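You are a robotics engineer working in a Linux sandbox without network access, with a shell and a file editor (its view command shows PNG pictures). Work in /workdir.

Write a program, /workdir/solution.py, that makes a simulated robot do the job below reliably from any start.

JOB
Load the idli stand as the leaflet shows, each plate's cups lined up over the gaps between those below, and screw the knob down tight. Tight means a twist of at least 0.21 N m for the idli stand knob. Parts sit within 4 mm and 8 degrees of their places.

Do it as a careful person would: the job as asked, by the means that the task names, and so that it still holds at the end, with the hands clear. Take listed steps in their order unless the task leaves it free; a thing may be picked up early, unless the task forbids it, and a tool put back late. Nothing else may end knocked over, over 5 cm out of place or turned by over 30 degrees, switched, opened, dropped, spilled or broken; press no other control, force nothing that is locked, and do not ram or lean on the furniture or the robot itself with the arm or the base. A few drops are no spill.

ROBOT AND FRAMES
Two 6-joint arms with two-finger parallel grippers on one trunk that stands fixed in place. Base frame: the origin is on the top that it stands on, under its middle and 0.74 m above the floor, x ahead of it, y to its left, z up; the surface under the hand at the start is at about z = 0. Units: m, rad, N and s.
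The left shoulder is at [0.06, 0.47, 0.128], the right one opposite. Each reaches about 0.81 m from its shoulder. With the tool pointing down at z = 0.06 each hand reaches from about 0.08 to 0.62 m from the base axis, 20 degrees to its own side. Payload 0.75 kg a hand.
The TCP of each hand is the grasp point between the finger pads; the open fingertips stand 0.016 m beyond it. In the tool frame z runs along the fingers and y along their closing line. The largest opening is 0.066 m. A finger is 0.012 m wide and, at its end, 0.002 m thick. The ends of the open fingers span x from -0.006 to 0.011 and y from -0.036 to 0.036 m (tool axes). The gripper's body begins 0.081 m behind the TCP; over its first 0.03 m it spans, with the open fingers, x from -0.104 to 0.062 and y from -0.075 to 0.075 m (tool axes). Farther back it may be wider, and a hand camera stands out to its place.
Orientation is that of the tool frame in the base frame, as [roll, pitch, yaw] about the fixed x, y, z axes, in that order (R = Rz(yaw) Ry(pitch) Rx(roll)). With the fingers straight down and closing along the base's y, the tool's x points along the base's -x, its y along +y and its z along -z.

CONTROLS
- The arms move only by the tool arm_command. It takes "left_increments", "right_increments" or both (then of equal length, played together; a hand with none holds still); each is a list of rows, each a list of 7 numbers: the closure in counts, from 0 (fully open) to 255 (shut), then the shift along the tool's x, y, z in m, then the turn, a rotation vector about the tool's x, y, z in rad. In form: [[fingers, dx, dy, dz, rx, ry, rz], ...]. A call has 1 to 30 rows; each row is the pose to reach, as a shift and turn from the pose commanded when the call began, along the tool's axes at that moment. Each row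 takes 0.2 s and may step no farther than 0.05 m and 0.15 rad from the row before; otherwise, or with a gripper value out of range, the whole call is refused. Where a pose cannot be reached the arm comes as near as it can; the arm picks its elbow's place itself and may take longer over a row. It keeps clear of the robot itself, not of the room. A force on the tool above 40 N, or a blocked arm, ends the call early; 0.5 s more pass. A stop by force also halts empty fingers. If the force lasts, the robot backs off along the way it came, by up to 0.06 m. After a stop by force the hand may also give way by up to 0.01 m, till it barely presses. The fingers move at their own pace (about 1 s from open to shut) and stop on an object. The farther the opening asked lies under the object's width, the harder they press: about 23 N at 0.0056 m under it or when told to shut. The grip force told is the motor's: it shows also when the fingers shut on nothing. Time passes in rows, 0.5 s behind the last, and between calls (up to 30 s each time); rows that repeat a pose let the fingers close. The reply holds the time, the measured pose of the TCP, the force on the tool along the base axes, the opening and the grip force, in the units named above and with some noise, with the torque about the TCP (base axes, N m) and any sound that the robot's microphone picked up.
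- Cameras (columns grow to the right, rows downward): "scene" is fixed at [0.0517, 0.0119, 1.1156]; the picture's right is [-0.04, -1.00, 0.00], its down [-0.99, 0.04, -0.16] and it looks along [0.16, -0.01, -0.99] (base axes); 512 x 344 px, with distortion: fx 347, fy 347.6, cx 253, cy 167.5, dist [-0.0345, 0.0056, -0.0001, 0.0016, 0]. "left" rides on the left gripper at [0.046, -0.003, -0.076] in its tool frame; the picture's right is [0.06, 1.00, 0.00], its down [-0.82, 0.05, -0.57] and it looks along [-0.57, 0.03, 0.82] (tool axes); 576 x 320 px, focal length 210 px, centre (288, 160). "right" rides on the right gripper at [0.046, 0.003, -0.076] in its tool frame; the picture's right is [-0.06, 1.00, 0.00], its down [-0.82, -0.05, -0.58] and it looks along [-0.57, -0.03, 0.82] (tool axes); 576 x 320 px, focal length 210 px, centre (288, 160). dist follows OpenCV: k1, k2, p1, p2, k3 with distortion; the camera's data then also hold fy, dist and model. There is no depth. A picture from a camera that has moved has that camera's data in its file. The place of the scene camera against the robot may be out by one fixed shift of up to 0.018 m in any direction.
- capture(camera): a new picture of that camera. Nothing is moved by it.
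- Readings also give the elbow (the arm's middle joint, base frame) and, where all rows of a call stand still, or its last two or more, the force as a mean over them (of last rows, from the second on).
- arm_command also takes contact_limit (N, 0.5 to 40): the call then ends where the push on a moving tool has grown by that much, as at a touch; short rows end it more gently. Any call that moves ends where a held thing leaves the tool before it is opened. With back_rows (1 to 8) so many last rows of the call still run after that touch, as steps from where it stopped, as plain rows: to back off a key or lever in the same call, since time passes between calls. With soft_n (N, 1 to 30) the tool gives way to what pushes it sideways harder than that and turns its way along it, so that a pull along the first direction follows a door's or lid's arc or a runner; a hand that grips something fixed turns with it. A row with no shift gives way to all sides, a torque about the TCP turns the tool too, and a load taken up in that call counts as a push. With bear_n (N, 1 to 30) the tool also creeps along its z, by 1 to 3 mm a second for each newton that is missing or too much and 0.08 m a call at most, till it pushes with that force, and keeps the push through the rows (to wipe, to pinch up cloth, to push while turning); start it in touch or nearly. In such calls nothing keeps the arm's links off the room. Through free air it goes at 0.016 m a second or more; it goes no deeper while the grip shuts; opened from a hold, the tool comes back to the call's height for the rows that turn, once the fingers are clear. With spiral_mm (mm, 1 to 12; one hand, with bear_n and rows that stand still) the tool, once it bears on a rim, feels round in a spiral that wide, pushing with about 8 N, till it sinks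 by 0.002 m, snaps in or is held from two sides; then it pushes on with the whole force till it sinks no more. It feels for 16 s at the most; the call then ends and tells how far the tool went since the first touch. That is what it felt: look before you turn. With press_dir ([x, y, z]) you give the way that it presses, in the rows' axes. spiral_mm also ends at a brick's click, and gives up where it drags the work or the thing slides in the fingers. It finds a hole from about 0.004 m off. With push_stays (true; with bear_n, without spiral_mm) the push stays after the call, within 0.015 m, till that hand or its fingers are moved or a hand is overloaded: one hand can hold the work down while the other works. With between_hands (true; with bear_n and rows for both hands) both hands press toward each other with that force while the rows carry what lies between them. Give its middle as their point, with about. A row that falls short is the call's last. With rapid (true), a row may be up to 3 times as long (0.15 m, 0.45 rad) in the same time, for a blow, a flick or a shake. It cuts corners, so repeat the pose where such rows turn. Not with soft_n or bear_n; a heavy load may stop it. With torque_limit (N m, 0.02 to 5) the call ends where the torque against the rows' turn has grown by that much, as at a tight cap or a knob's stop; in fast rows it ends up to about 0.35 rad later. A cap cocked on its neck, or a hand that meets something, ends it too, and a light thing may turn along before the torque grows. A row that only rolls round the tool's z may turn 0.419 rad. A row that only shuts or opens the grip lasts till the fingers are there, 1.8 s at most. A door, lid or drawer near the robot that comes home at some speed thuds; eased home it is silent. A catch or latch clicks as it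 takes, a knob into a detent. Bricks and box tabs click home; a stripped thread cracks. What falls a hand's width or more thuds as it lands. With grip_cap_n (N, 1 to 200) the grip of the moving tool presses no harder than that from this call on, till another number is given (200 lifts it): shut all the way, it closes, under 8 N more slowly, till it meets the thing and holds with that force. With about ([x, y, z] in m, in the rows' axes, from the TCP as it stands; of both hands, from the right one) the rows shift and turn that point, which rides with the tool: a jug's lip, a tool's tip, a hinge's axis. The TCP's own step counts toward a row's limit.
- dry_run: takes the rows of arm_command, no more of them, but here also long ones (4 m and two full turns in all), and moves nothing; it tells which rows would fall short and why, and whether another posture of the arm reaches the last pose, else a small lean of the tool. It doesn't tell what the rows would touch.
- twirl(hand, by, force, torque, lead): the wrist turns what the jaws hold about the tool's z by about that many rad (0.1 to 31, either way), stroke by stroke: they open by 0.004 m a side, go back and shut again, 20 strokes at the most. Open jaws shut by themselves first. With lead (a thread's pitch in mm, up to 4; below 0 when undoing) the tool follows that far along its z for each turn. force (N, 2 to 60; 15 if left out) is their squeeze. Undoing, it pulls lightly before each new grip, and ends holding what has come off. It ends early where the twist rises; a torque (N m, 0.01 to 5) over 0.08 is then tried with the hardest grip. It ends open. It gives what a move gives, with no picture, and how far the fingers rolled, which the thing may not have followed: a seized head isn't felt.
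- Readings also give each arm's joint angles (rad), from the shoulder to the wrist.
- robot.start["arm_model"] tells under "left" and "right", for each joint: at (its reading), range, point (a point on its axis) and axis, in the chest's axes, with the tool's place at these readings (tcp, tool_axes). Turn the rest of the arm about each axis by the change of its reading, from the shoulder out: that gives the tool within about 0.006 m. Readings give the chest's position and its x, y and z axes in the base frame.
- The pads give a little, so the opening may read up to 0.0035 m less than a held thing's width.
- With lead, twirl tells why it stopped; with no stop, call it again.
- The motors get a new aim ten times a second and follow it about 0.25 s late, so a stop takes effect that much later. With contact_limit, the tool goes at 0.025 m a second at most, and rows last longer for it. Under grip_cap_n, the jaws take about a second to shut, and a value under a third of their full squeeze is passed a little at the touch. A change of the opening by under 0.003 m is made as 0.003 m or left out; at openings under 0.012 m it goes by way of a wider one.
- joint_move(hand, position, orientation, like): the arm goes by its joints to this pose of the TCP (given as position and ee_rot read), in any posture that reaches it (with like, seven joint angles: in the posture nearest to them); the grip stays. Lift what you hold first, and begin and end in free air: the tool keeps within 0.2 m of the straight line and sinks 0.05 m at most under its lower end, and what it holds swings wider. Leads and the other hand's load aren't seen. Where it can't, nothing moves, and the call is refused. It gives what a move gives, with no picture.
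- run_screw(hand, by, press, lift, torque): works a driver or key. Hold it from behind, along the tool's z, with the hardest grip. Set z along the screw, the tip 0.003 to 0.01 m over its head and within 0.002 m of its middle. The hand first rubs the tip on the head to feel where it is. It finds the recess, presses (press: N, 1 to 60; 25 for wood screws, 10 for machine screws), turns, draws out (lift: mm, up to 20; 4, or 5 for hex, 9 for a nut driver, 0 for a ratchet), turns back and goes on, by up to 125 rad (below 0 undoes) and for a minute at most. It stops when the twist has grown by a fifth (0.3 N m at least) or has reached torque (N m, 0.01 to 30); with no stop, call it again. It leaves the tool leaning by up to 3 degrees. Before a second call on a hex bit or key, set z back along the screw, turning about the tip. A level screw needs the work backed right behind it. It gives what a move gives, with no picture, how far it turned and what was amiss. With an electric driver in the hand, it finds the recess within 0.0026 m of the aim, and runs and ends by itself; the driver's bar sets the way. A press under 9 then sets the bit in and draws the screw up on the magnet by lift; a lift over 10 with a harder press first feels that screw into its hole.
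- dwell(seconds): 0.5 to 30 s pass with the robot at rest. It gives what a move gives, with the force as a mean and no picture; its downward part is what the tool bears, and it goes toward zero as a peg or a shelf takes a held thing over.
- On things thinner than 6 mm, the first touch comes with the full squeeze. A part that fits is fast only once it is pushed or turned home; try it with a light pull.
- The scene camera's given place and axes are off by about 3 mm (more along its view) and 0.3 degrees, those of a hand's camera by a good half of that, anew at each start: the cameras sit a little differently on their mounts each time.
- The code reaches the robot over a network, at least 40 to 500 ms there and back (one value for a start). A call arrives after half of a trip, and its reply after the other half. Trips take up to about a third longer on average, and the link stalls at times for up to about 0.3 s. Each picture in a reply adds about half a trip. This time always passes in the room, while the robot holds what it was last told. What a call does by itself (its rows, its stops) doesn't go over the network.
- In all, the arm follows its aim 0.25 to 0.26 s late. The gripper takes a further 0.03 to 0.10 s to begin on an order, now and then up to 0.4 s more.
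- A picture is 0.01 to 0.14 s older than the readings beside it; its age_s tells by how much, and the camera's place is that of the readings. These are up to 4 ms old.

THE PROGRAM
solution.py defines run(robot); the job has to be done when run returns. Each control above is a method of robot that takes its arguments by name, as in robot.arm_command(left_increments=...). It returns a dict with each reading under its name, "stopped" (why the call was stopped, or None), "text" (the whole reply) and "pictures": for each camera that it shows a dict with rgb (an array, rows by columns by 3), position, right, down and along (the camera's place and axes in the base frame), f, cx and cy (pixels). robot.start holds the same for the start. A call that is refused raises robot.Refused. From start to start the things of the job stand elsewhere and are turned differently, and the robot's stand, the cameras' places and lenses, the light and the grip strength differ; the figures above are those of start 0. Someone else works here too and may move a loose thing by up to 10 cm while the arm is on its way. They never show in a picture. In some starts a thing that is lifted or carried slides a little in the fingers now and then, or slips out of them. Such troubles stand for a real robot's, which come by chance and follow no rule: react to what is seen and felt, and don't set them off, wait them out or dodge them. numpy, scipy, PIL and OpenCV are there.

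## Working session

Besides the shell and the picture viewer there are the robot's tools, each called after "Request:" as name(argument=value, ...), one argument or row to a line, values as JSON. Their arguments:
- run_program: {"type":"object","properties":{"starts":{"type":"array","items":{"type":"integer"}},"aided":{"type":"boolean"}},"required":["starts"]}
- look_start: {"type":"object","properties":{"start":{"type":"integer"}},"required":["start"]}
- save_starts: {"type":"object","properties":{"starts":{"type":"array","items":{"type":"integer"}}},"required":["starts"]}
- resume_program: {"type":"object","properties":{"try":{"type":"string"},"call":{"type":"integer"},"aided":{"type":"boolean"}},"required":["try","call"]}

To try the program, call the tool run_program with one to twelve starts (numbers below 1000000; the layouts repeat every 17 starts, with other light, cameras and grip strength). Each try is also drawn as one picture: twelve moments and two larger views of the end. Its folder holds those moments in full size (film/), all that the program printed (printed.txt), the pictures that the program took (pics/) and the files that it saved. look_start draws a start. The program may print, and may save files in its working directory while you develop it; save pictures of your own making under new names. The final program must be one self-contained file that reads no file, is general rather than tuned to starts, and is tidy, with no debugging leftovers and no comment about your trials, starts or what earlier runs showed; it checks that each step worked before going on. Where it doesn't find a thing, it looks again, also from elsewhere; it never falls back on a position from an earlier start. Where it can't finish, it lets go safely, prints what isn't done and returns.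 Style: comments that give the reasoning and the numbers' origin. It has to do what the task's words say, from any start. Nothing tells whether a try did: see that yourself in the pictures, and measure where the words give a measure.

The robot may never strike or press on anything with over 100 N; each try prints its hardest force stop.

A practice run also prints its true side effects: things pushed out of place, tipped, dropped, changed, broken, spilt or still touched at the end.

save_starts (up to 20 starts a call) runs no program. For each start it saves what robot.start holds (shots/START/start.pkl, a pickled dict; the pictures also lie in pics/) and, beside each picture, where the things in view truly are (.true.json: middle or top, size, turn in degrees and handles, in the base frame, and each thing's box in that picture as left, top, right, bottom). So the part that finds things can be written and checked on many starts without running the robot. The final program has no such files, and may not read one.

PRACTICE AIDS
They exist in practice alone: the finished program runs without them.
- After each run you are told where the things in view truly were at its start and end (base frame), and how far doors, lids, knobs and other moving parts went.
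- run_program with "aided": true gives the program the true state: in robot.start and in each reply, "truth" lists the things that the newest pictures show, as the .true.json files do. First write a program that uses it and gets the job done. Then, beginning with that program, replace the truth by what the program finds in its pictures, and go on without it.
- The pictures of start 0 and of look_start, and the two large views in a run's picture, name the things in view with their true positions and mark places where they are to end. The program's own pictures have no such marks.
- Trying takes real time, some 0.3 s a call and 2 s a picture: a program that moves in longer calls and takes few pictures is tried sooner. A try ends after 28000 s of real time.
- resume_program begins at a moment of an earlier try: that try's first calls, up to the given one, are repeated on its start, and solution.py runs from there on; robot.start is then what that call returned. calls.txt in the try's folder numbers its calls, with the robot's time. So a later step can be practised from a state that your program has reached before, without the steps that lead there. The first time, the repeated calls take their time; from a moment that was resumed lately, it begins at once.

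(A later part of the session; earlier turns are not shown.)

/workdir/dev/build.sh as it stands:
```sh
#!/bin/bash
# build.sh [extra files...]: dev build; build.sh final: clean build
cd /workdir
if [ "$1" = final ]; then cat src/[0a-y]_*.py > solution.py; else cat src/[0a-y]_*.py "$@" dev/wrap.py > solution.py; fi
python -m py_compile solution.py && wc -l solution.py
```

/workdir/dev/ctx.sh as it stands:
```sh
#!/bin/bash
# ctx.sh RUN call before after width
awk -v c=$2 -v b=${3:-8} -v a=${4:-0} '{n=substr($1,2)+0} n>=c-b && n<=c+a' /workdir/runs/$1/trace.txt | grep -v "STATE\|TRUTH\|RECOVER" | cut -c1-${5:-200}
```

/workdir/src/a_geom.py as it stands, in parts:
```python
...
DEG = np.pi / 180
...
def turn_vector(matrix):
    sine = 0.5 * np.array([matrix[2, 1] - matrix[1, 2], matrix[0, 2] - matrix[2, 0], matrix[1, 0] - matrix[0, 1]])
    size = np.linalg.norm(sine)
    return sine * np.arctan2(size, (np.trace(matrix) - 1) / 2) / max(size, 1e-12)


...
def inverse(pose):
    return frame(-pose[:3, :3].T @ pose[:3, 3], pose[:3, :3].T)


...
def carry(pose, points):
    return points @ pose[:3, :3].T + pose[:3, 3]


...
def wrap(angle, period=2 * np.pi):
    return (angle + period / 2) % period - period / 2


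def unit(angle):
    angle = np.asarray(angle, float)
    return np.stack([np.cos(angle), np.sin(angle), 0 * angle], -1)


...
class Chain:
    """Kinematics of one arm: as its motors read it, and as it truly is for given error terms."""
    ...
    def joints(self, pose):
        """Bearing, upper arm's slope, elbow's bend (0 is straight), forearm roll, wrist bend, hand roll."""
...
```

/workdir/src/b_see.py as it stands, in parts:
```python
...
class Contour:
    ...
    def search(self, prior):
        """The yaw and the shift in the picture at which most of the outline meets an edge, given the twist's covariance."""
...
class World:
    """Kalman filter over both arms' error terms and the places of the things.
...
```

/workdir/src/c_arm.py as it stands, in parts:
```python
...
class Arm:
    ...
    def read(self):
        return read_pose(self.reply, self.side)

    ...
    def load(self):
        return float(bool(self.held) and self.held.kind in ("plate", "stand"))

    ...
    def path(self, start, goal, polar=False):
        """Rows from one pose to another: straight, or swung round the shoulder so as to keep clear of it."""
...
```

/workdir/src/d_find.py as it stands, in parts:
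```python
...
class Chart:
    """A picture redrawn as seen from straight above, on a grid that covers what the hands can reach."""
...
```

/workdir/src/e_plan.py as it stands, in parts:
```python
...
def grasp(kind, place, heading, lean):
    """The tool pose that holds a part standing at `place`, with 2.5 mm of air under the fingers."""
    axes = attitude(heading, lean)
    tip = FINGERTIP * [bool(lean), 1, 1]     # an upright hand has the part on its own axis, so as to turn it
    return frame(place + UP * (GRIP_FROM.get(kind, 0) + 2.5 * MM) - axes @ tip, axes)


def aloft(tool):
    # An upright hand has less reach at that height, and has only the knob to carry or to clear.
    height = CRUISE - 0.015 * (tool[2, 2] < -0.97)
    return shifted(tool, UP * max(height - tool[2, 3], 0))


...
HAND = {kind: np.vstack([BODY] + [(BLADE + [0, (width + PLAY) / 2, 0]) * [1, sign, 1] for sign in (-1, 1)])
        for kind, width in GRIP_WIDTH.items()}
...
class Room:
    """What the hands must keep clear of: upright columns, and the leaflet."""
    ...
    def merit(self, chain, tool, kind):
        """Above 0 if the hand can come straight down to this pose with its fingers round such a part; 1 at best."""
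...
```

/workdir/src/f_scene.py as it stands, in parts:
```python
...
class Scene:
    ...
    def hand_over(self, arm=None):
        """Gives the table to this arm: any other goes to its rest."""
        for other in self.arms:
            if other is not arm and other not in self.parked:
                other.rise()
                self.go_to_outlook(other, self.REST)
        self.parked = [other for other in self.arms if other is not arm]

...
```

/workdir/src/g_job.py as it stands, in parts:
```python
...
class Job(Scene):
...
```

```bash
cd /workdir && dev/ctx.sh 023_start13 520 11 0 190; echo; dev/ctx.sh 023_start15 579 12 0 190; echo;  dev/ctx.sh 023_start19 566 10 0 190; echo;  dev/ctx.sh 023_start6 399 13 2 190
```

```text
[509 778]   step r z 187.7 miss [ 0.6   0.42 -0.59] [ 0.04 -0.17  0.15] F [-3.  -6.2 -0.8] w 25.2 <collar [0.297, -0.031] z0.168 y130.0 t0>
[510 778]  look r dtool [0.   0.   0.01] seen pl*70 missed 
[510 778]  grip collar d [ 0.29  0.11 -0.21] [ 0.13 -0.19 -0.  ] support 0.91 n 67 in tool [ 8.04  0.04 19.68] axis [-0.53 -0.   -0.85] w 25.2 tilt 0.4 <collar [0.297, -0.031] z0.168 y130.0 
[511 779]   step r z 185.9 miss [0.79 0.66 0.31] [ 0.19 -0.24  0.26] F [-0.5 -1.8  3.7] w 25.2 <collar [0.297, -0.031] z0.167 y130.0 t0>
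[512 780]   step r z 185.9 miss [ 0.57  0.68 -0.1 ] [ 0.04 -0.26  0.1 ] F [1.  0.7 5.1] w 25.2 <collar [0.297, -0.031] z0.166 y130.0 t0>
[513 782]   step r z 185.9 miss [ 0.37  0.58 -0.6 ] [ 0.04 -0.26  0.1 ] F [ 0.6 -0.2  5.1] w 25.2 <collar [0.297, -0.031] z0.166 y130.0 t0>
[514 783]   step r z 182.9 miss [0.76 1.06 0.71] [ 0.25 -0.15 -0.18] F [0.1 1.2 5.7] w 25.2 <collar [0.297, -0.031] z0.164 y130.0 t0>
[515 784]   step r z 179.9 miss [0.2  1.13 0.99] [ 0.2   0.29 -0.21] F [-0.6  2.9  6.5] w 25.2 <collar [0.297, -0.031] z0.162 y130.0 t0>
[516 785]   step r z 175.9 miss [1.57 1.11 2.83] [ 0.45 -0.05 -0.17] F [1.9 4.2 7.1] w 25.2 <collar [0.298, -0.031] z0.159 y130.0 t0>
[517 787]   step r z 175.9 miss [1.53 1.42 0.94] [ 0.4  -0.24 -0.28] F [5.7 7.4 6.8] w 25.2 <collar [0.298, -0.031] z0.157 y130.0 t1>
[517 787] SEAT 8
[518 788]   step r z 168.9 miss [1.32 1.38 4.29] [ 0.58 -0.48  0.06] F [3.3 4.1 7.2] w 25.2 <collar [0.298, -0.031] z0.154 y130.0 t1>
[519 789]   step r z 168.9 miss [1.25 1.35 2.39] [ 0.69 -0.21 -0.05] F [1.4 2.  3.8] w 25.2 <collar [0.298, -0.031] z0.152 y130.0 t1>
[520 790]   step r z 168.9 miss [1.14 0.75 1.58] [ 0.49 -0.31  0.12] F [5.6 8.1 7.5] w 25.2 <collar [0.298, -0.031] z0.151 y130.0 t1>
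[520 790] MISHAP the collar did not go down the rod

[567 909]   step l z 179.6 miss [-0.42 -0.2   1.71] [-0.02  0.17 -0.23] F [-1.3  0.7  7. ] w 26.4 <collar [0.3, -0.023] z0.162 y21.0 t0>
[568 910]   step l z 179.6 miss [ 1.05 -1.17  1.16] [-0.46 -0.36  0.22] F [ 2.2 -3.1  7. ] w 26.4 <collar [0.302, -0.023] z0.161 y21.0 t1>
[569 912]   step l z 175.6 miss [ 2.26 -1.24  2.74] [-0.71 -0.74 -0.2 ] F [ 3.5 -7.2  7.7] w 26.4 <collar [0.303, -0.024] z0.159 y21.0 t1>
[570 913]   step l z 175.6 miss [ 2.27 -1.03  1.85] [-0.56 -0.77 -0.14] F [ 4.5 -8.7  6.8] w 26.4 <collar [0.303, -0.023] z0.158 y21.0 t1>
[571 914]   step l z 175.6 miss [ 0.63  0.9  -0.18] [ 0.14 -0.13 -0.07] F [-0.4  3.4  2. ] w 26.4 <collar [0.301, -0.021] z0.156 y21.0 t0>
[571 914] SEAT 8
[572 916]   step l z 165.1 miss [ 1.57 -0.43  3.99] [-0.26 -0.23 -0.18] F [ 5.4 -6.3  8.1] w 26.4 <collar [0.302, -0.023] z0.149 y21.0 t1>
[573 917]   step l z 165.1 miss [ 1.59 -0.31  2.28] [-0.41 -0.21 -0.01] F [ 6.3 -7.5  8. ] w 26.4 <collar [0.302, -0.023] z0.148 y21.0 t1>
[574 919]   step l z 165.1 miss [1.4  0.01 0.59] [-0.35 -0.08  0.22] F [ 4.7 -5.8  7.8] w 26.4 <collar [0.302, -0.022] z0.146 y21.0 t1>
[575 919]  look l dtool [0.03 0.   0.01] seen pl*46 missed st30
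[575 919]  grip collar d [-0.21  0.59  0.11] [0.65 0.61 0.  ] support 0.89 n 63 in tool [ 7.14  1.15 19.71] axis [-0.54  0.   -0.84] w 26.4 tilt 0.7 <collar [0.302, -0.022] z0.146 y21.0 t1>
[576 920]   step l z 162.9 miss [ 1.93 -0.21  0.62] [-0.17 -0.33 -0.08] F [ 12.3 -21.3   3.2] w 26.4 <collar [0.303, -0.023] z0.144 y21.0 t2>
[577 922]   step l z 160.9 miss [ 1.93 -0.4   1.81] [-0.27 -0.27 -0.08] F [  7.8 -14.5  -0.1] w 26.4 <collar [0.302, -0.023] z0.143 y21.0 t2>
[578 923]   step l z 160.9 miss [ 1.73 -0.1   1.81] [-0.27 -0.28 -0.03] F [  7.1 -12.5  -1.5] w 26.4 <collar [0.302, -0.022] z0.143 y21.0 t2>
[579 924]   step l z 160.9 miss [1.62 0.1  1.82] [-0.21 -0.25 -0.03] F [  8.  -13.4  -1.1] w 26.4 <collar [0.302, -0.022] z0.143 y21.0 t2>
[579 924] MISHAP the collar did not reach its seat

[556 839]   step l z 183.4 miss [-0.2  -0.57 -0.29] [-0.04  0.01  0.1 ] F [ 1.9 -4.4  7.4] w 26.8 <collar [0.311, 0.029] z0.163 y34.0 t0>
[557 840]   step l z 180.4 miss [ 0.03 -0.66  0.8 ] [-0.24 -0.1   0.11] F [ 1.2 -5.5  6.9] w 26.8 <collar [0.311, 0.029] z0.161 y34.0 t0>
[558 842]   step l z 176.4 miss [ 0.43 -1.26  4.2 ] [-0.32 -0.09  0.09] F [ 0.2 -3.4  7.6] w 26.8 <collar [0.312, 0.029] z0.16 y34.0 t0>
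[559 843]   step l z 176.4 miss [ 0.06 -1.14  0.79] [-0.47 -0.06 -0.02] F [ 2.7 -8.8  8. ] w 26.8 <collar [0.311, 0.029] z0.157 y34.0 t0>
[559 843] SEAT 8
[560 844]   step l z 169.2 miss [ 0.1  -1.21  1.23] [-0.56 -0.12  0.06] F [ 2.3 -7.6  8.1] w 26.8 <collar [0.311, 0.029] z0.15 y34.0 t0>
[561 845]   step l z 165.9 miss [ 0.21 -1.21  2.34] [-0.56 -0.12  0.07] F [ 1.9 -6.9  8. ] w 26.8 <collar [0.311, 0.029] z0.148 y34.0 t0>
[562 846]   step l z 165.9 miss [ 0.11 -1.    0.73] [-0.3  -0.25 -0.18] F [ 0.  -2.4  3. ] w 26.8 <collar [0.311, 0.029] z0.146 y34.0 t0>
[563 846]  look l dtool [-0.   -0.01 -0.  ] seen st30 pl*62 missed 
[563 846]  grip collar d [-0.26 -0.1  -0.12] [0.09 0.92 0.  ] support 0.93 n 57 in tool [ 7.3   0.52 20.79] axis [-0.54  0.01 -0.84] w 26.8 tilt 0.6 <collar [0.311, 0.029] z0.146 y34.0 t0>
[564 848]   step l z 163.9 miss [-0.07 -0.61  1.55] [-0.09 -0.07 -0.28] F [ 11.6 -22.    2.9] w 26.8 <collar [0.311, 0.029] z0.145 y34.0 t1>
[565 849]   step l z 163.9 miss [-0.17 -0.41  1.55] [-0.09 -0.07 -0.28] F [ 11.3 -20.5   1.7] w 26.8 <collar [0.311, 0.029] z0.145 y34.0 t1>
[566 850]   step l z 163.9 miss [-0.16 -0.41  1.55] [-0.2  -0.13 -0.34] F [  9.9 -18.8   3. ] w 26.8 <collar [0.311, 0.029] z0.145 y34.0 t1>
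[566 850] MISHAP the collar did not reach its seat

[386 610]   step r z 189.0 miss [ 0.01  0.96 -1.48] [-0.24  0.17  0.1 ] F [ 3.5  7.6 -3.4] w 19.2 <plate [0.289, -0.021] z0.149 y91.0 t1>
[387 612]   step r z 189.0 miss [ 0.12  0.76 -2.39] [ 0.03 -0.12  0.09] F [ 9.2 17.2  2.3] w 19.2 <plate [0.289, -0.022] z0.148 y91.0 t1>
[388 613]   step r z 189.0 miss [-0.48 -0.33 -2.79] [-0.29  0.19  0.1 ] F [ -0.6   0.8 -11.1] w 19.2 <plate [0.289, -0.023] z0.148 y91.0 t1>
[389 614]   step r z 186.0 miss [ 1.04 -0.13  0.11] [ 0.03 -0.12  0.09] F [ 9.1 16.9  2.1] w 19.2 <plate [0.29, -0.022] z0.148 y91.0 t1>
[390 615]   step r z 183.0 miss [-0.26 -0.14  2.1 ] [ 0.2  -0.17  0.09] F [10.  15.4  1.8] w 19.2 <plate [0.289, -0.022] z0.147 y91.0 t1>
[391 617]   step r z 183.0 miss [-0.16 -0.32 -0.61] [-0.08 -0.08  0.09] F [ 1.5 -0.7  2.4] w 19.2 <plate [0.289, -0.023] z0.144 y91.0 t1>
[392 618]   step r z 179.0 miss [ 0.04  0.19 -0.03] [-0.3  -0.02 -0.03] F [1.7 1.3 6.2] w 19.2 <plate [0.289, -0.022] z0.141 y91.0 t1>
[392 618] SEAT 5
[393 619]   step r z 170.9 miss [ 0.4  -0.48 -0.71] [0.02 0.23 0.05] F [0.7 4.  6.6] w 18.6 <plate [0.289, -0.023] z0.125 y91.0 t1>
[394 620]   step r z 156.9 miss [-0.16 -0.04  0.33] [-0.01  0.14 -0.02] F [0.5 2.4 6.7] w 18.6 <plate [0.289, -0.022] z0.112 y91.0 t1>
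[395 622]   step r z 142.9 miss [ 0.    0.2  -0.14] [-0.02  0.13  0.07] F [0.9 2.4 6.4] w 18.6 <plate [0.289, -0.022] z0.098 y91.0 t1>
[396 623]   step r z 128.9 miss [-0.15  0.23 -0.3 ] [-0.02  0.12  0.06] F [1.  2.4 4.9] w 18.6 <plate [0.289, -0.023] z0.084 y91.0 t1>
[397 624]   step r z 121.5 miss [-0.12  0.14  2.74] [ 0.24 -0.01  0.13] F [ 3.5  3.6 10. ] w 18.6 <plate [0.289, -0.022] z0.08 y91.0 t0>
[398 626]   step r z 121.5 miss [-0.01  0.24  2.64] [ 0.29 -0.03  0.13] F [ 2.3  2.8 12.5] w 18.6 <plate [0.289, -0.022] z0.08 y91.0 t0>
[399 627]   step r z 121.5 miss [-0.01  0.34  2.64] [ 0.4  -0.06  0.13] F [ 1.7  2.  14.2] w 18.6 <plate [0.289, -0.022] z0.08 y91.0 t0>
[399 627] MISHAP the plate did not go down the rod
[400 628]  fingers l 0.066 w 66.0 f 0.0
[401 630]  fingers r 0.033 w 32.8 f 0.1
```

```bash
cd /workdir && for a in "023_start4 776" "023_start6 779" "023_start15 863" "023_start17 619"; do set -- $a; awk -v c=$2 '{n=substr($1,2)+0} n>=c-28 && n<=c' runs/$1/trace.txt | grep "look\|STROKE\|MISHAP" | cut -c1-150 | tail -9; dev/ctx.sh $1 $2 5 0 230 | grep roll | tail -1; echo; done
```

```text
[761 1268]  look l dtool [ 0.  0. -0.] seen pl*84(2.8) kn*45(2.9) missed 
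[761 1268] STROKE twist 0.065 knob [356.47  45.9  150.29] yaw 132.0
[764 1274]  look l dtool [ 0.    0.   -0.01] seen pl*71 kn*55 missed 
[775 1289]  look l dtool [-0.  0.  0.] seen kn*67(1.1) missed pl*33(1.1)
[776 1289]  look l dtool [ 0. -0.  0.] seen kn*67 missed pl*42
[776 1289] MISHAP the plate is not where it was seen
[774 1289]  roll 0.10 None [355.5  48.1 172.5] [ 10.5 -17.6   9.4] T 0.18 w 0.0294 q5 1.408 aim -1.405 st [0.346, 0.044] y-87 | pl 0.017 y-5 | pl 0.049 y-140 | pl 0.081 y85 | pl 0.113 y-139 | co 0.14 y43 | kn 0.149 y49

[753 1158]  look r dtool [-0.    0.01 -0.01] seen pl*82(1.2) kn*35(1.4) missed 
[758 1164]  look r dtool [-0.    0.01  0.  ] seen pl*74 kn*56 missed 
[758 1164] STROKE twist 0.070 knob [289.66 -22.76 149.55] yaw -44.2
[761 1168]  look r dtool [0.02 0.02 0.04] seen pl*81 kn*64 missed 
[774 1185]  look r dtool [0.   0.02 0.01] seen pl*57 kn*42 missed 
[776 1187]  look r dtool [ 0.    0.01 -0.  ] seen pl*55 kn*56 missed 
[778 1188]  look r dtool [-0. -0.  0.] seen kn*75 missed pl*55
[779 1188]  look r dtool [ 0. -0.  0.] seen kn*78 missed pl*49
[779 1188] MISHAP the plate is not where it was seen
[777 1188]  roll 0.10 None [288.4 -22.6 172.5] [-2.6 -3.6  0.2] T 0.31 w 0.0292 q5 0.374 aim 0.398 st [0.288, -0.025] y165 | pl 0.017 y-91 | pl 0.049 y-47 | pl 0.081 y90 | pl 0.113 y-46 | co 0.14 y62 | kn 0.149 y63

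[850 1322]  look r dtool [ 0.01  0.01 -0.02] seen pl*61(0.8) kn*69(0.8) missed 
[852 1324]  look r dtool [ 0.    0.01 -0.01] seen pl*58 kn*66 missed 
[854 1325]  look r dtool [ 0.    0.01 -0.01] seen pl*58 kn*69 missed 
[856 1327]  look r dtool [-0.    0.01 -0.01] seen pl*56 kn*69 missed 
[858 1329]  look r dtool [-0.01  0.01  0.01] seen pl*53 kn*74 missed 
[860 1330]  look r dtool [ 0.01  0.01 -0.03] seen pl*49 kn*74 missed 
[862 1332]  look r dtool [-0. -0.  0.] seen kn*71 missed pl*47
[863 1332]  look r dtool [-0. -0.  0.] seen kn*71 missed pl*51
[863 1332] MISHAP the plate is not where it was seen
[861 1332]  roll 0.10 None [297.9 -19.4 170.8] [5.9 9.4 8.6] T 0.3 w 0.0295 q5 0.565 aim 0.588 st [0.303, -0.025] y-101 | pl 0.017 y177 | pl 0.049 y-49 | pl 0.081 y-4 | pl 0.113 y41 | co 0.14 y24 | kn 0.149 y-172

[605 856]  look l dtool [-0.01  0.   -0.01] seen pl*70(2.5) kn*47(2.6) missed 
[605 856] STROKE twist 0.046 knob [309.15  49.23 154.83] yaw -41.5
[608 860]  look l dtool [ 0.03  0.01 -0.02] seen pl*67 kn*47 missed 
[618 872]  look l dtool [-0.  0.  0.] seen kn*70 missed pl*51
[619 872]  look l dtool [ 0. -0.  0.] seen kn*73 missed pl*51
[619 872] MISHAP the plate is not where it was seen
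[617 872]  roll 0.10 None [309.8  48.6 177.8] [ 5.2 -8.5  4.4] T 0.06 w 0.0293 q5 1.417 aim -1.411 st [0.308, 0.05] y-88 | pl 0.017 y94 | pl 0.049 y-132 | pl 0.081 y94 | pl 0.113 y-131 | co 0.14 y57 | kn 0.153 y178
```

```bash
cd /workdir && python - <<'E'
import cv2,numpy as np
ims=[cv2.imread(f'runs/{r}/ov/{n:04d}.jpg') for r,n in (('023_start4',776),('023_start6',779),('023_start15',863),('023_start17',619))]
cv2.imwrite('v/a.png',np.vstack([np.hstack(ims[:2]),np.hstack(ims[2:])]))
E
```

```text
(no output)
```

View /workdir/v/a.png

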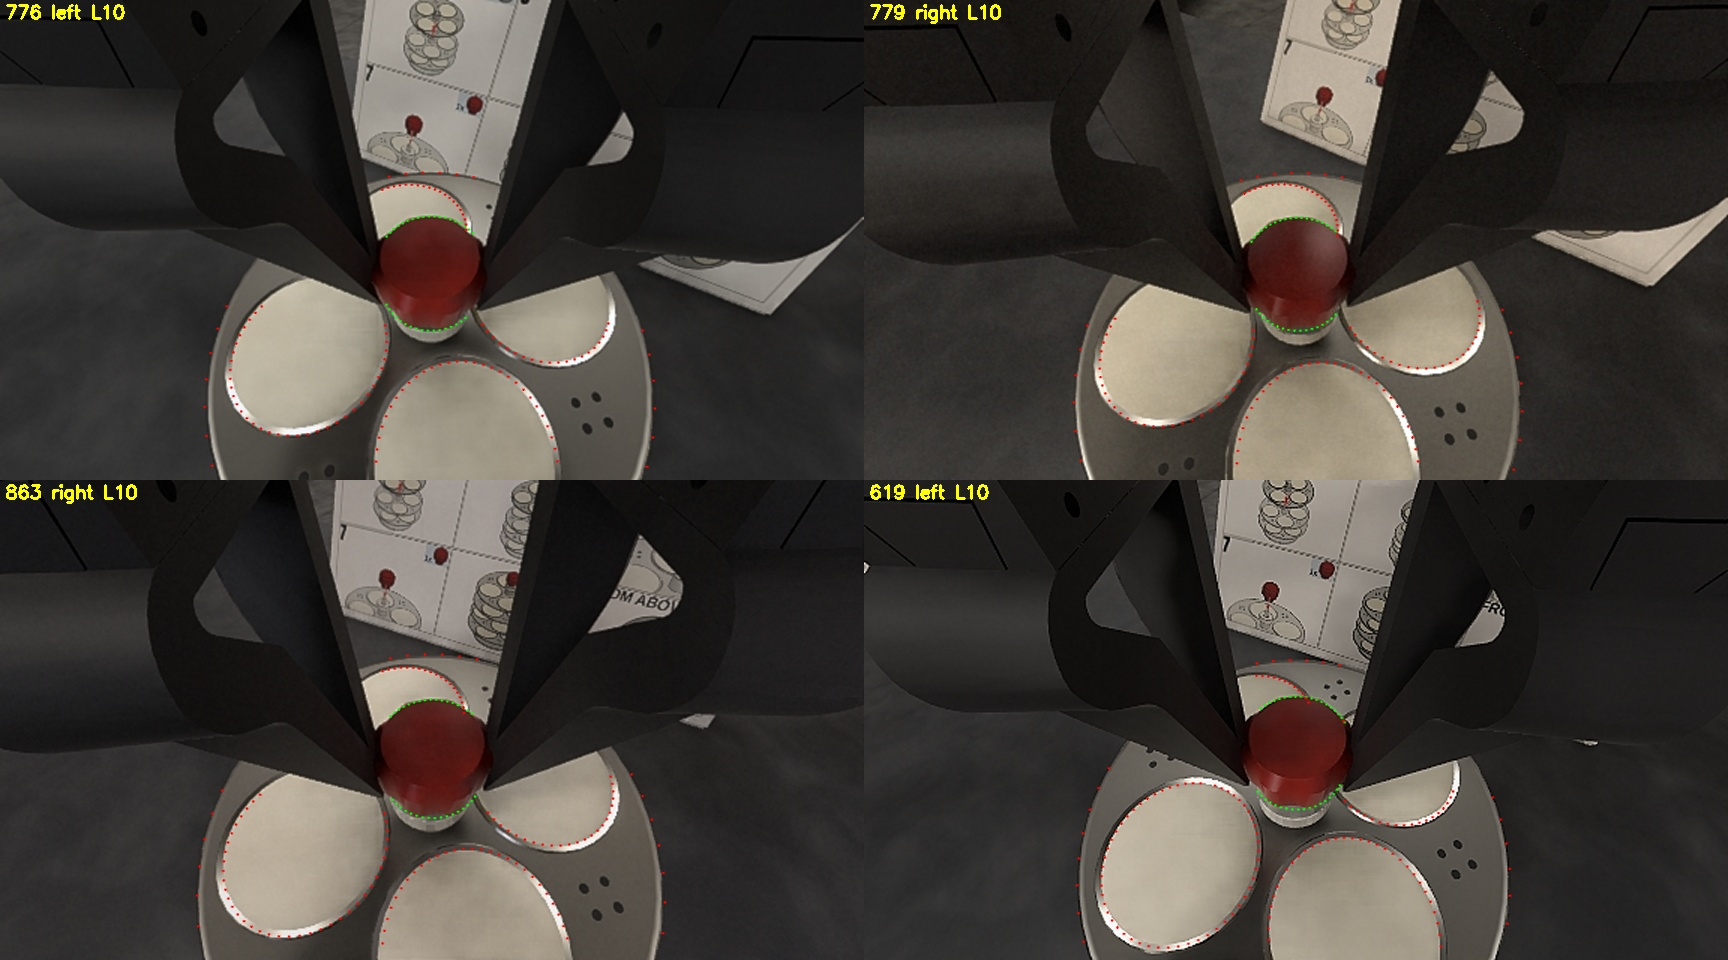

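```bash
cd /workdir && cat > dev/x3.py <<'E'

def run(robot):
    import pickle
    job=Job(robot); job.hand_over(); rng=np.random.default_rng(1); out=[]
    room=Room(job.world,np.full(Chart.X.shape,1.0,np.float32),[])
    for arm in job.arms:
        n=0
        while n<700:
            r=rng.uniform(.09,.24) if rng.random()<.6 else rng.uniform(.2,.55); a=rng.uniform(-np.pi,np.pi)
            p=arm.chain.shoulder*[1,1,0]+r*unit(a)
            if p[0]<-0.02 or abs(p[1])>.6: continue
            h=rng.uniform(-np.pi,np.pi); lean=rng.choice([-32,0,32,32,46])*DEG
            tool=grasp('spacer',p,h,lean); m=room.merit(arm.chain,tool,'spacer')
            if m<-.3: continue
            n+=1
            poses=arm.path(arm.aim,aloft(tool),True); poses=poses[::-1][::max(1,len(poses)//8)][::-1]+[tool]
            steps=[inverse(arm.aim)@q for q in poses]
            rows=[[128,*map(float,s[:3,3]),*map(float,turn_vector(s[:3,:3]))] for s in steps]
            try: t=robot.dry_run(**{arm.side+'_increments':rows})
            except robot.Refused as e: t={'text':'REFUSED '+str(e)}
            out.append((arm.side,p,h,lean,m,len(rows),t))
    pickle.dump(out,open('dry.pkl','wb'))
E
dev/build.sh dev/x3.py; for d in runs/02[23]*; do python - $d <<'E'
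import pickle,sys
R=pickle.load(open(sys.argv[1]+'/rec.pkl','rb'))
x=[(n,[l[:10]+l[-75:] for l in o['text'].split('\n') if 'out of reach' in l]) for n,(a,k,o) in enumerate(R) if isinstance(o,dict) and 'out of reach' in o.get('text','')]
if x: print(sys.argv[1],x)
E
done
```

```text
1597 solution.py
runs/022_start1 [(741, ['right hand5: joint 5 at its end (1 is at the shoulder); short by 0.004 m and 0.0 rad)'])]
runs/023_start11 [(562, ["right handrow 1: the arm would meet the robot's body; short by 0.011 m and 0.017 rad)"]), (604, ['right hand1: joint 5 at its end (1 is at the shoulder); short by 0.011 m and 0.0 rad)']), (668, ["right hand(row 10: the arm would meet the robot's body; short by 0.004 m and 0.0 rad)"]), (670, ["right handrow 1: the arm would meet the robot's body; short by 0.008 m and 0.017 rad)"]), (712, ['right hand1: joint 5 at its end (1 is at the shoulder); short by 0.013 m and 0.0 rad)']), (778, ["right hand(row 1: the arm would meet the robot's body; short by 0.01 m and 0.017 rad)"]), (820, ['right hand1: joint 5 at its end (1 is at the shoulder); short by 0.012 m and 0.0 rad)'])]
```

Request:
run_program(
  starts=[0],
)

```text
start 0: the program ran to its end; ended at 417 s after 1404 calls; force stops 0; side effects: none; picture: runs/024_start0/film.png
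truly, at the start (base frame, m): idli stand middle [0.309, 0.042, 0.081], turned -92.0 degrees; plate spacer middle [0.467, 0.034, 0.009], turned 110.0 degrees; filled idli plate middle [0.359, 0.229, 0.014], turned -92.0 degrees; plate spacer middle [0.161, 0.188, 0.009], turned 74.0 degrees; filled idli plate middle [0.379, -0.136, 0.014], turned -8.0 degrees; plate spacer middle [0.237, 0.14, 0.009], turned 112.0 degrees; filled idli plate middle [0.363, 0.477, 0.014], turned -77.0 degrees; plate spacer middle [0.22, -0.12, 0.009], turned -22.0 degrees; filled idli plate middle [0.149, -0.296, 0.014], turned 160.0 degrees; locking collar middle [0.41, 0.097, 0.005], turned 117.0 degrees; idli stand knob middle [0.142, 0.049, 0.013], turned -66.0 degrees; idli stand leaflet middle [0.61, 0.047, 0.133], turned -91.0 degrees
truly, at the end (base frame, m): idli stand middle [0.309, 0.042, 0.081], turned -92.0 degrees; plate spacer middle [0.467, 0.034, 0.009], turned 110.0 degrees; filled idli plate middle [0.359, 0.229, 0.014], turned -92.0 degrees; plate spacer middle [0.161, 0.188, 0.009], turned 74.0 degrees; filled idli plate middle [0.379, -0.136, 0.014], turned -8.0 degrees; plate spacer middle [0.237, 0.14, 0.009], turned 112.0 degrees; filled idli plate middle [0.363, 0.477, 0.014], turned -77.0 degrees; plate spacer middle [0.22, -0.12, 0.009], turned -22.0 degrees; filled idli plate middle [0.149, -0.296, 0.014], turned 160.0 degrees; locking collar middle [0.41, 0.097, 0.005], turned 117.0 degrees; idli stand knob middle [0.142, 0.049, 0.013], turned -66.0 degrees
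calls 1404 t 12.7 level 0 tight False
```

```bash
cd /workdir && cat > dev/dry.py <<'E'
import pickle,re,glob,collections
exec(''.join(open(f).read() for f in sorted(glob.glob('/workdir/src/[a-e]_*.py'))))
np.set_printoptions(precision=2,suppress=True,linewidth=200)
D=pickle.load(open('runs/024_start0/dry.pkl','rb')); st=pickle.load(open('runs/024_start0/rec.pkl','rb'))[0][2]
W=World({s:Chain(st,s) for s in('left','right')}); room=Room(W,np.full(Chart.X.shape,1.0,np.float32),[])
if __name__=='__main__':
    print(D[0][-1].keys()); c=collections.Counter(re.sub(r'[-\d.]+','#',d[-1]['text'])[:260] for d in D)
    for k,v in c.most_common(8): print(v,repr(k))
E
python dev/dry.py
```

```text
dict_keys(['stopped', 'text', 'left hand would fall short', 'pictures'])
895 'every row is in reach'
91 "right hand would fall short: row # (row #: the arm would meet the robot's body; short by # m and # rad; no clear posture reaches the last pose from here; it does with the tool turned by [#, #, #] rad about the base axes)"
73 "left hand would fall short: row # (row #: the arm would meet the robot's body; short by # m and # rad; no clear posture reaches the last pose from here; it does with the tool turned by [#, #, #] rad about the base axes)"
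69 "left hand would fall short: row # (row #: the arm would meet the robot's body; short by # m and # rad; no clear posture reaches the last pose from here)"
66 "right hand would fall short: row # (row #: the arm would meet the robot's body; short by # m and # rad; no clear posture reaches the last pose from here)"
24 'left hand would fall short: row #, #, # (row #: joint # at its end (# is at the shoulder); short by # m and # rad; another posture of the arm reaches the last pose)'
23 'left hand would fall short: row #, #, #, # (row #: joint # at its end (# is at the shoulder); short by # m and # rad; another posture of the arm reaches the last pose)'
19 'right hand would fall short: row #, #, #, # (row #: joint # at its end (# is at the shoulder); short by # m and # rad; another posture of the arm reaches the last pose)'
```

```bash
cd /workdir && cat >> dev/dry.py <<'E'
    rows=[]
    for side,p,h,lean,m,n,t in D:
        tx=t['text']; mm=re.search(r"fall short: row ([\d, ]+) \(row (\d+): ([^;]+); short by ([\d.]+) m",tx)
        ch=W.chains[side]; tool=grasp('spacer',p,h,lean); q=ch.joints(tool); pts=carry(tool,HAND['spacer'])
        if m>0.0 and mm and 'body' in mm[3] and int(mm[2])==n:
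            d=np.linalg.norm(pts[:,:2]-ch.shoulder[:2],axis=1); d0=np.linalg.norm(pts[:,:2],axis=1); k=d.argmin(); k0=d0.argmin()
            rows.append((m,side[0],p[:2],round(np.linalg.norm((p-ch.shoulder)[:2]),3),round(wrap(h-np.arctan2(*(p-ch.shoulder)[1::-1]))/DEG),round(lean/DEG),mm[4],'q',q[1:],'sh %.3f z%.2f'%(d[k],pts[k,2]),'mast %.3f z%.2f'%(d0[k0],pts[k0,2])))
    print(len(rows),sum(d[4]>0 for d in D))
    for r in sorted(rows,key=lambda r:-r[0])[:45]: print('%.2f'%r[0],*r[1:])
E
python dev/dry.py | tail -47
```

```text
19 'right hand would fall short: row #, #, #, # (row #: joint # at its end (# is at the shoulder); short by # m and # rad; another posture of the arm reaches the last pose)'
148 1060
0.99 r [ 0.16 -0.58] 0.144 52 -32 0.083 q [ 0.22  2.31 -0.28  1.13 -0.31] sh 0.129 z0.00 mast 0.534 z0.09
0.99 l [0.19 0.54] 0.142 63 -32 0.089 q [ 0.18  2.36 -0.34  1.1  -0.36] sh 0.114 z0.09 mast 0.561 z0.00
0.99 l [0.2  0.47] 0.144 -63 -32 0.072 q [0.19 2.35 0.34 1.1  0.37] sh 0.115 z0.09 mast 0.382 z0.10
0.99 r [ 0.18 -0.38] 0.149 -63 -32 0.067 q [0.2  2.34 0.35 1.1  0.38] sh 0.119 z0.09 mast 0.407 z0.00
0.99 l [0.09 0.33] 0.145 -64 -32 0.059 q [0.18 2.36 0.35 1.1  0.38] sh 0.113 z0.09 mast 0.195 z0.20
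0.99 l [0.12 0.33] 0.154 63 -32 0.024 q [ 0.21  2.32 -0.35  1.11 -0.38] sh 0.123 z0.09 mast 0.297 z0.09
0.95 l [0.25 0.42] 0.2 69 32 0.01 q [ 0.05  2.47  0.73  0.89 -2.32] sh 0.112 z0.10 mast 0.328 z0.21
0.95 r [ 0.25 -0.52] 0.201 70 32 0.013 q [ 0.06  2.46  0.73  0.89 -2.32] sh 0.114 z0.12 mast 0.526 z0.11
0.95 r [ 0.23 -0.57] 0.2 -70 32 0.012 q [ 0.06  2.46 -0.73  0.9   2.32] sh 0.113 z0.12 mast 0.471 z0.21
0.95 l [0.25 0.54] 0.2 -73 32 0.01 q [ 0.07  2.44 -0.7   0.91  2.35] sh 0.116 z0.13 mast 0.538 z0.11
0.95 l [0.2  0.34] 0.191 -78 32 0.011 q [ 0.08  2.44 -0.66  0.95  2.4 ] sh 0.111 z0.12 mast 0.358 z0.16
0.95 l [0.09 0.28] 0.192 79 32 0.011 q [ 0.08  2.44  0.66  0.95 -2.4 ] sh 0.113 z0.12 mast 0.210 z0.09
0.92 r [ 0.08 -0.34] 0.132 -52 -32 0.08 q [0.19 2.35 0.27 1.12 0.29] sh 0.117 z0.00 mast 0.266 z0.10
0.87 l [0.04 0.29] 0.186 -99 -32 0.019 q [0.13 2.43 0.62 0.96 0.65] sh 0.109 z0.09 mast 0.224 z0.09
0.86 r [ 0.16 -0.57] 0.14 41 -32 0.067 q [ 0.23  2.29 -0.22  1.15 -0.24] sh 0.127 z0.00 mast 0.536 z0.09
0.85 r [ 0.19 -0.45] 0.133 45 -32 0.083 q [ 0.21  2.33 -0.23  1.14 -0.25] sh 0.119 z0.00 mast 0.376 z0.10
0.84 r [ 0.2  -0.32] 0.207 63 32 0.008 q [ 0.03  2.49  0.79  0.84 -2.25] sh 0.109 z0.11 mast 0.339 z0.16
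0.83 l [-0.    0.31] 0.168 -41 0 0.028 q [-0.14  2.5  -0.    0.78  0.71] sh 0.108 z0.14 mast 0.231 z0.14
0.81 r [ 0.18 -0.47] 0.124 48 -32 0.087 q [ 0.18  2.36 -0.24  1.13 -0.26] sh 0.110 z0.00 mast 0.388 z0.10
0.81 l [0.23 0.6 ] 0.215 -122 -32 0.019 q [0.06 2.5  0.84 0.79 0.87] sh 0.107 z0.10 mast 0.473 z0.20
0.78 l [0.21 0.42] 0.155 -75 -32 0.061 q [0.17 2.38 0.42 1.07 0.45] sh 0.107 z0.09 mast 0.294 z0.08
0.75 l [0.26 0.47] 0.201 -65 32 0.011 q [ 0.03  2.49 -0.77  0.86  2.28] sh 0.107 z0.11 mast 0.488 z0.11
0.75 l [0.16 0.53] 0.122 42 -32 0.089 q [ 0.19  2.35 -0.21  1.14 -0.22] sh 0.109 z0.00 mast 0.557 z0.10
0.71 r [ 0.16 -0.27] 0.219 57 46 0.01 q [ 0.19  2.51  1.06  0.95 -2.59] sh 0.109 z0.08 mast 0.305 z0.01
0.71 r [ 0.16 -0.4 ] 0.122 36 -32 0.087 q [ 0.2   2.34 -0.18  1.15 -0.2 ] sh 0.112 z0.00 mast 0.281 z0.20
0.71 r [ 0.07 -0.25] 0.224 -53 46 0.012 q [ 0.17  2.53 -1.12  0.92  2.58] sh 0.106 z0.08 mast 0.207 z0.10
0.70 r [ 0.03 -0.27] 0.199 -65 32 0.015 q [ 0.03  2.49 -0.76  0.87  2.29] sh 0.106 z0.10 mast 0.223 z0.11
0.67 l [0.16 0.55] 0.126 -27 -32 0.084 q [0.22 2.31 0.14 1.16 0.15] sh 0.118 z0.00 mast 0.523 z0.09
0.63 l [0.27 0.47] 0.208 66 46 0.017 q [ 0.22  2.46  0.92  1.03 -2.63] sh 0.115 z0.11 mast 0.337 z0.16
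0.63 r [ 0.2 -0.4] 0.158 80 -32 0.057 q [ 0.16  2.39 -0.46  1.05 -0.48] sh 0.104 z0.09 mast 0.273 z0.08
0.63 l [0.09 0.58] 0.117 28 -32 0.09 q [ 0.2   2.34 -0.14  1.15 -0.15] sh 0.109 z0.00 mast 0.582 z0.00
0.59 r [ 0.22 -0.38] 0.185 75 32 0.01 q [ 0.05  2.47  0.67  0.94 -2.39] sh 0.104 z0.13 mast 0.402 z0.16
0.59 l [0.26 0.55] 0.211 -52 32 0.007 q [-0.02  2.54 -0.88  0.75  2.14] sh 0.101 z0.11 mast 0.531 z0.11
0.58 r [ 0.25 -0.39] 0.207 -56 32 0.009 q [-0.    2.53 -0.84  0.79  2.19] sh 0.101 z0.11 mast 0.306 z0.21
0.56 l [0.2  0.48] 0.142 70 -32 0.089 q [ 0.15  2.39 -0.38  1.08 -0.4 ] sh 0.102 z0.09 mast 0.517 z0.00
0.56 l [0.16 0.53] 0.113 16 -32 0.088 q [ 0.2   2.34 -0.08  1.16 -0.08] sh 0.109 z0.00 mast 0.539 z0.00
0.54 l [-0.01  0.38] 0.11 -17 -32 0.1 q [0.19 2.35 0.08 1.16 0.09] sh 0.106 z0.00 mast 0.264 z0.10
0.54 l [0.08 0.36] 0.11 16 -32 0.083 q [ 0.19  2.35 -0.08  1.16 -0.08] sh 0.105 z0.00 mast 0.226 z0.20
0.54 l [0.04 0.36] 0.114 -3 -32 0.057 q [0.21 2.33 0.01 1.17 0.01] sh 0.113 z0.10 mast 0.182 z0.08
0.52 r [ 0.23 -0.46] 0.175 92 32 0.009 q [ 0.11  2.41  0.55  1.03 -2.53] sh 0.102 z0.11 mast 0.472 z0.16
0.52 r [ 0.16 -0.34] 0.165 111 32 0.026 q [ 0.16  2.35  0.42  1.1  -2.67] sh 0.108 z0.11 mast 0.333 z0.16
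0.52 r [ 0.17 -0.58] 0.16 -40 0 0.026 q [-0.18  2.53 -0.    0.79  0.69] sh 0.102 z0.14 mast 0.544 z0.11
0.51 r [ 0.12 -0.31] 0.169 96 32 0.008 q [ 0.11  2.4   0.51  1.05 -2.57] sh 0.099 z0.11 mast 0.293 z0.11
0.51 r [ 0.22 -0.38] 0.187 -109 -32 0.02 q [0.07 2.49 0.7  0.9  0.72] sh 0.102 z0.11 mast 0.432 z0.00
0.51 r [ 0.05 -0.31] 0.163 -85 -32 0.004 q [0.15 2.41 0.49 1.03 0.52] sh 0.101 z0.09 mast 0.240 z0.09
```

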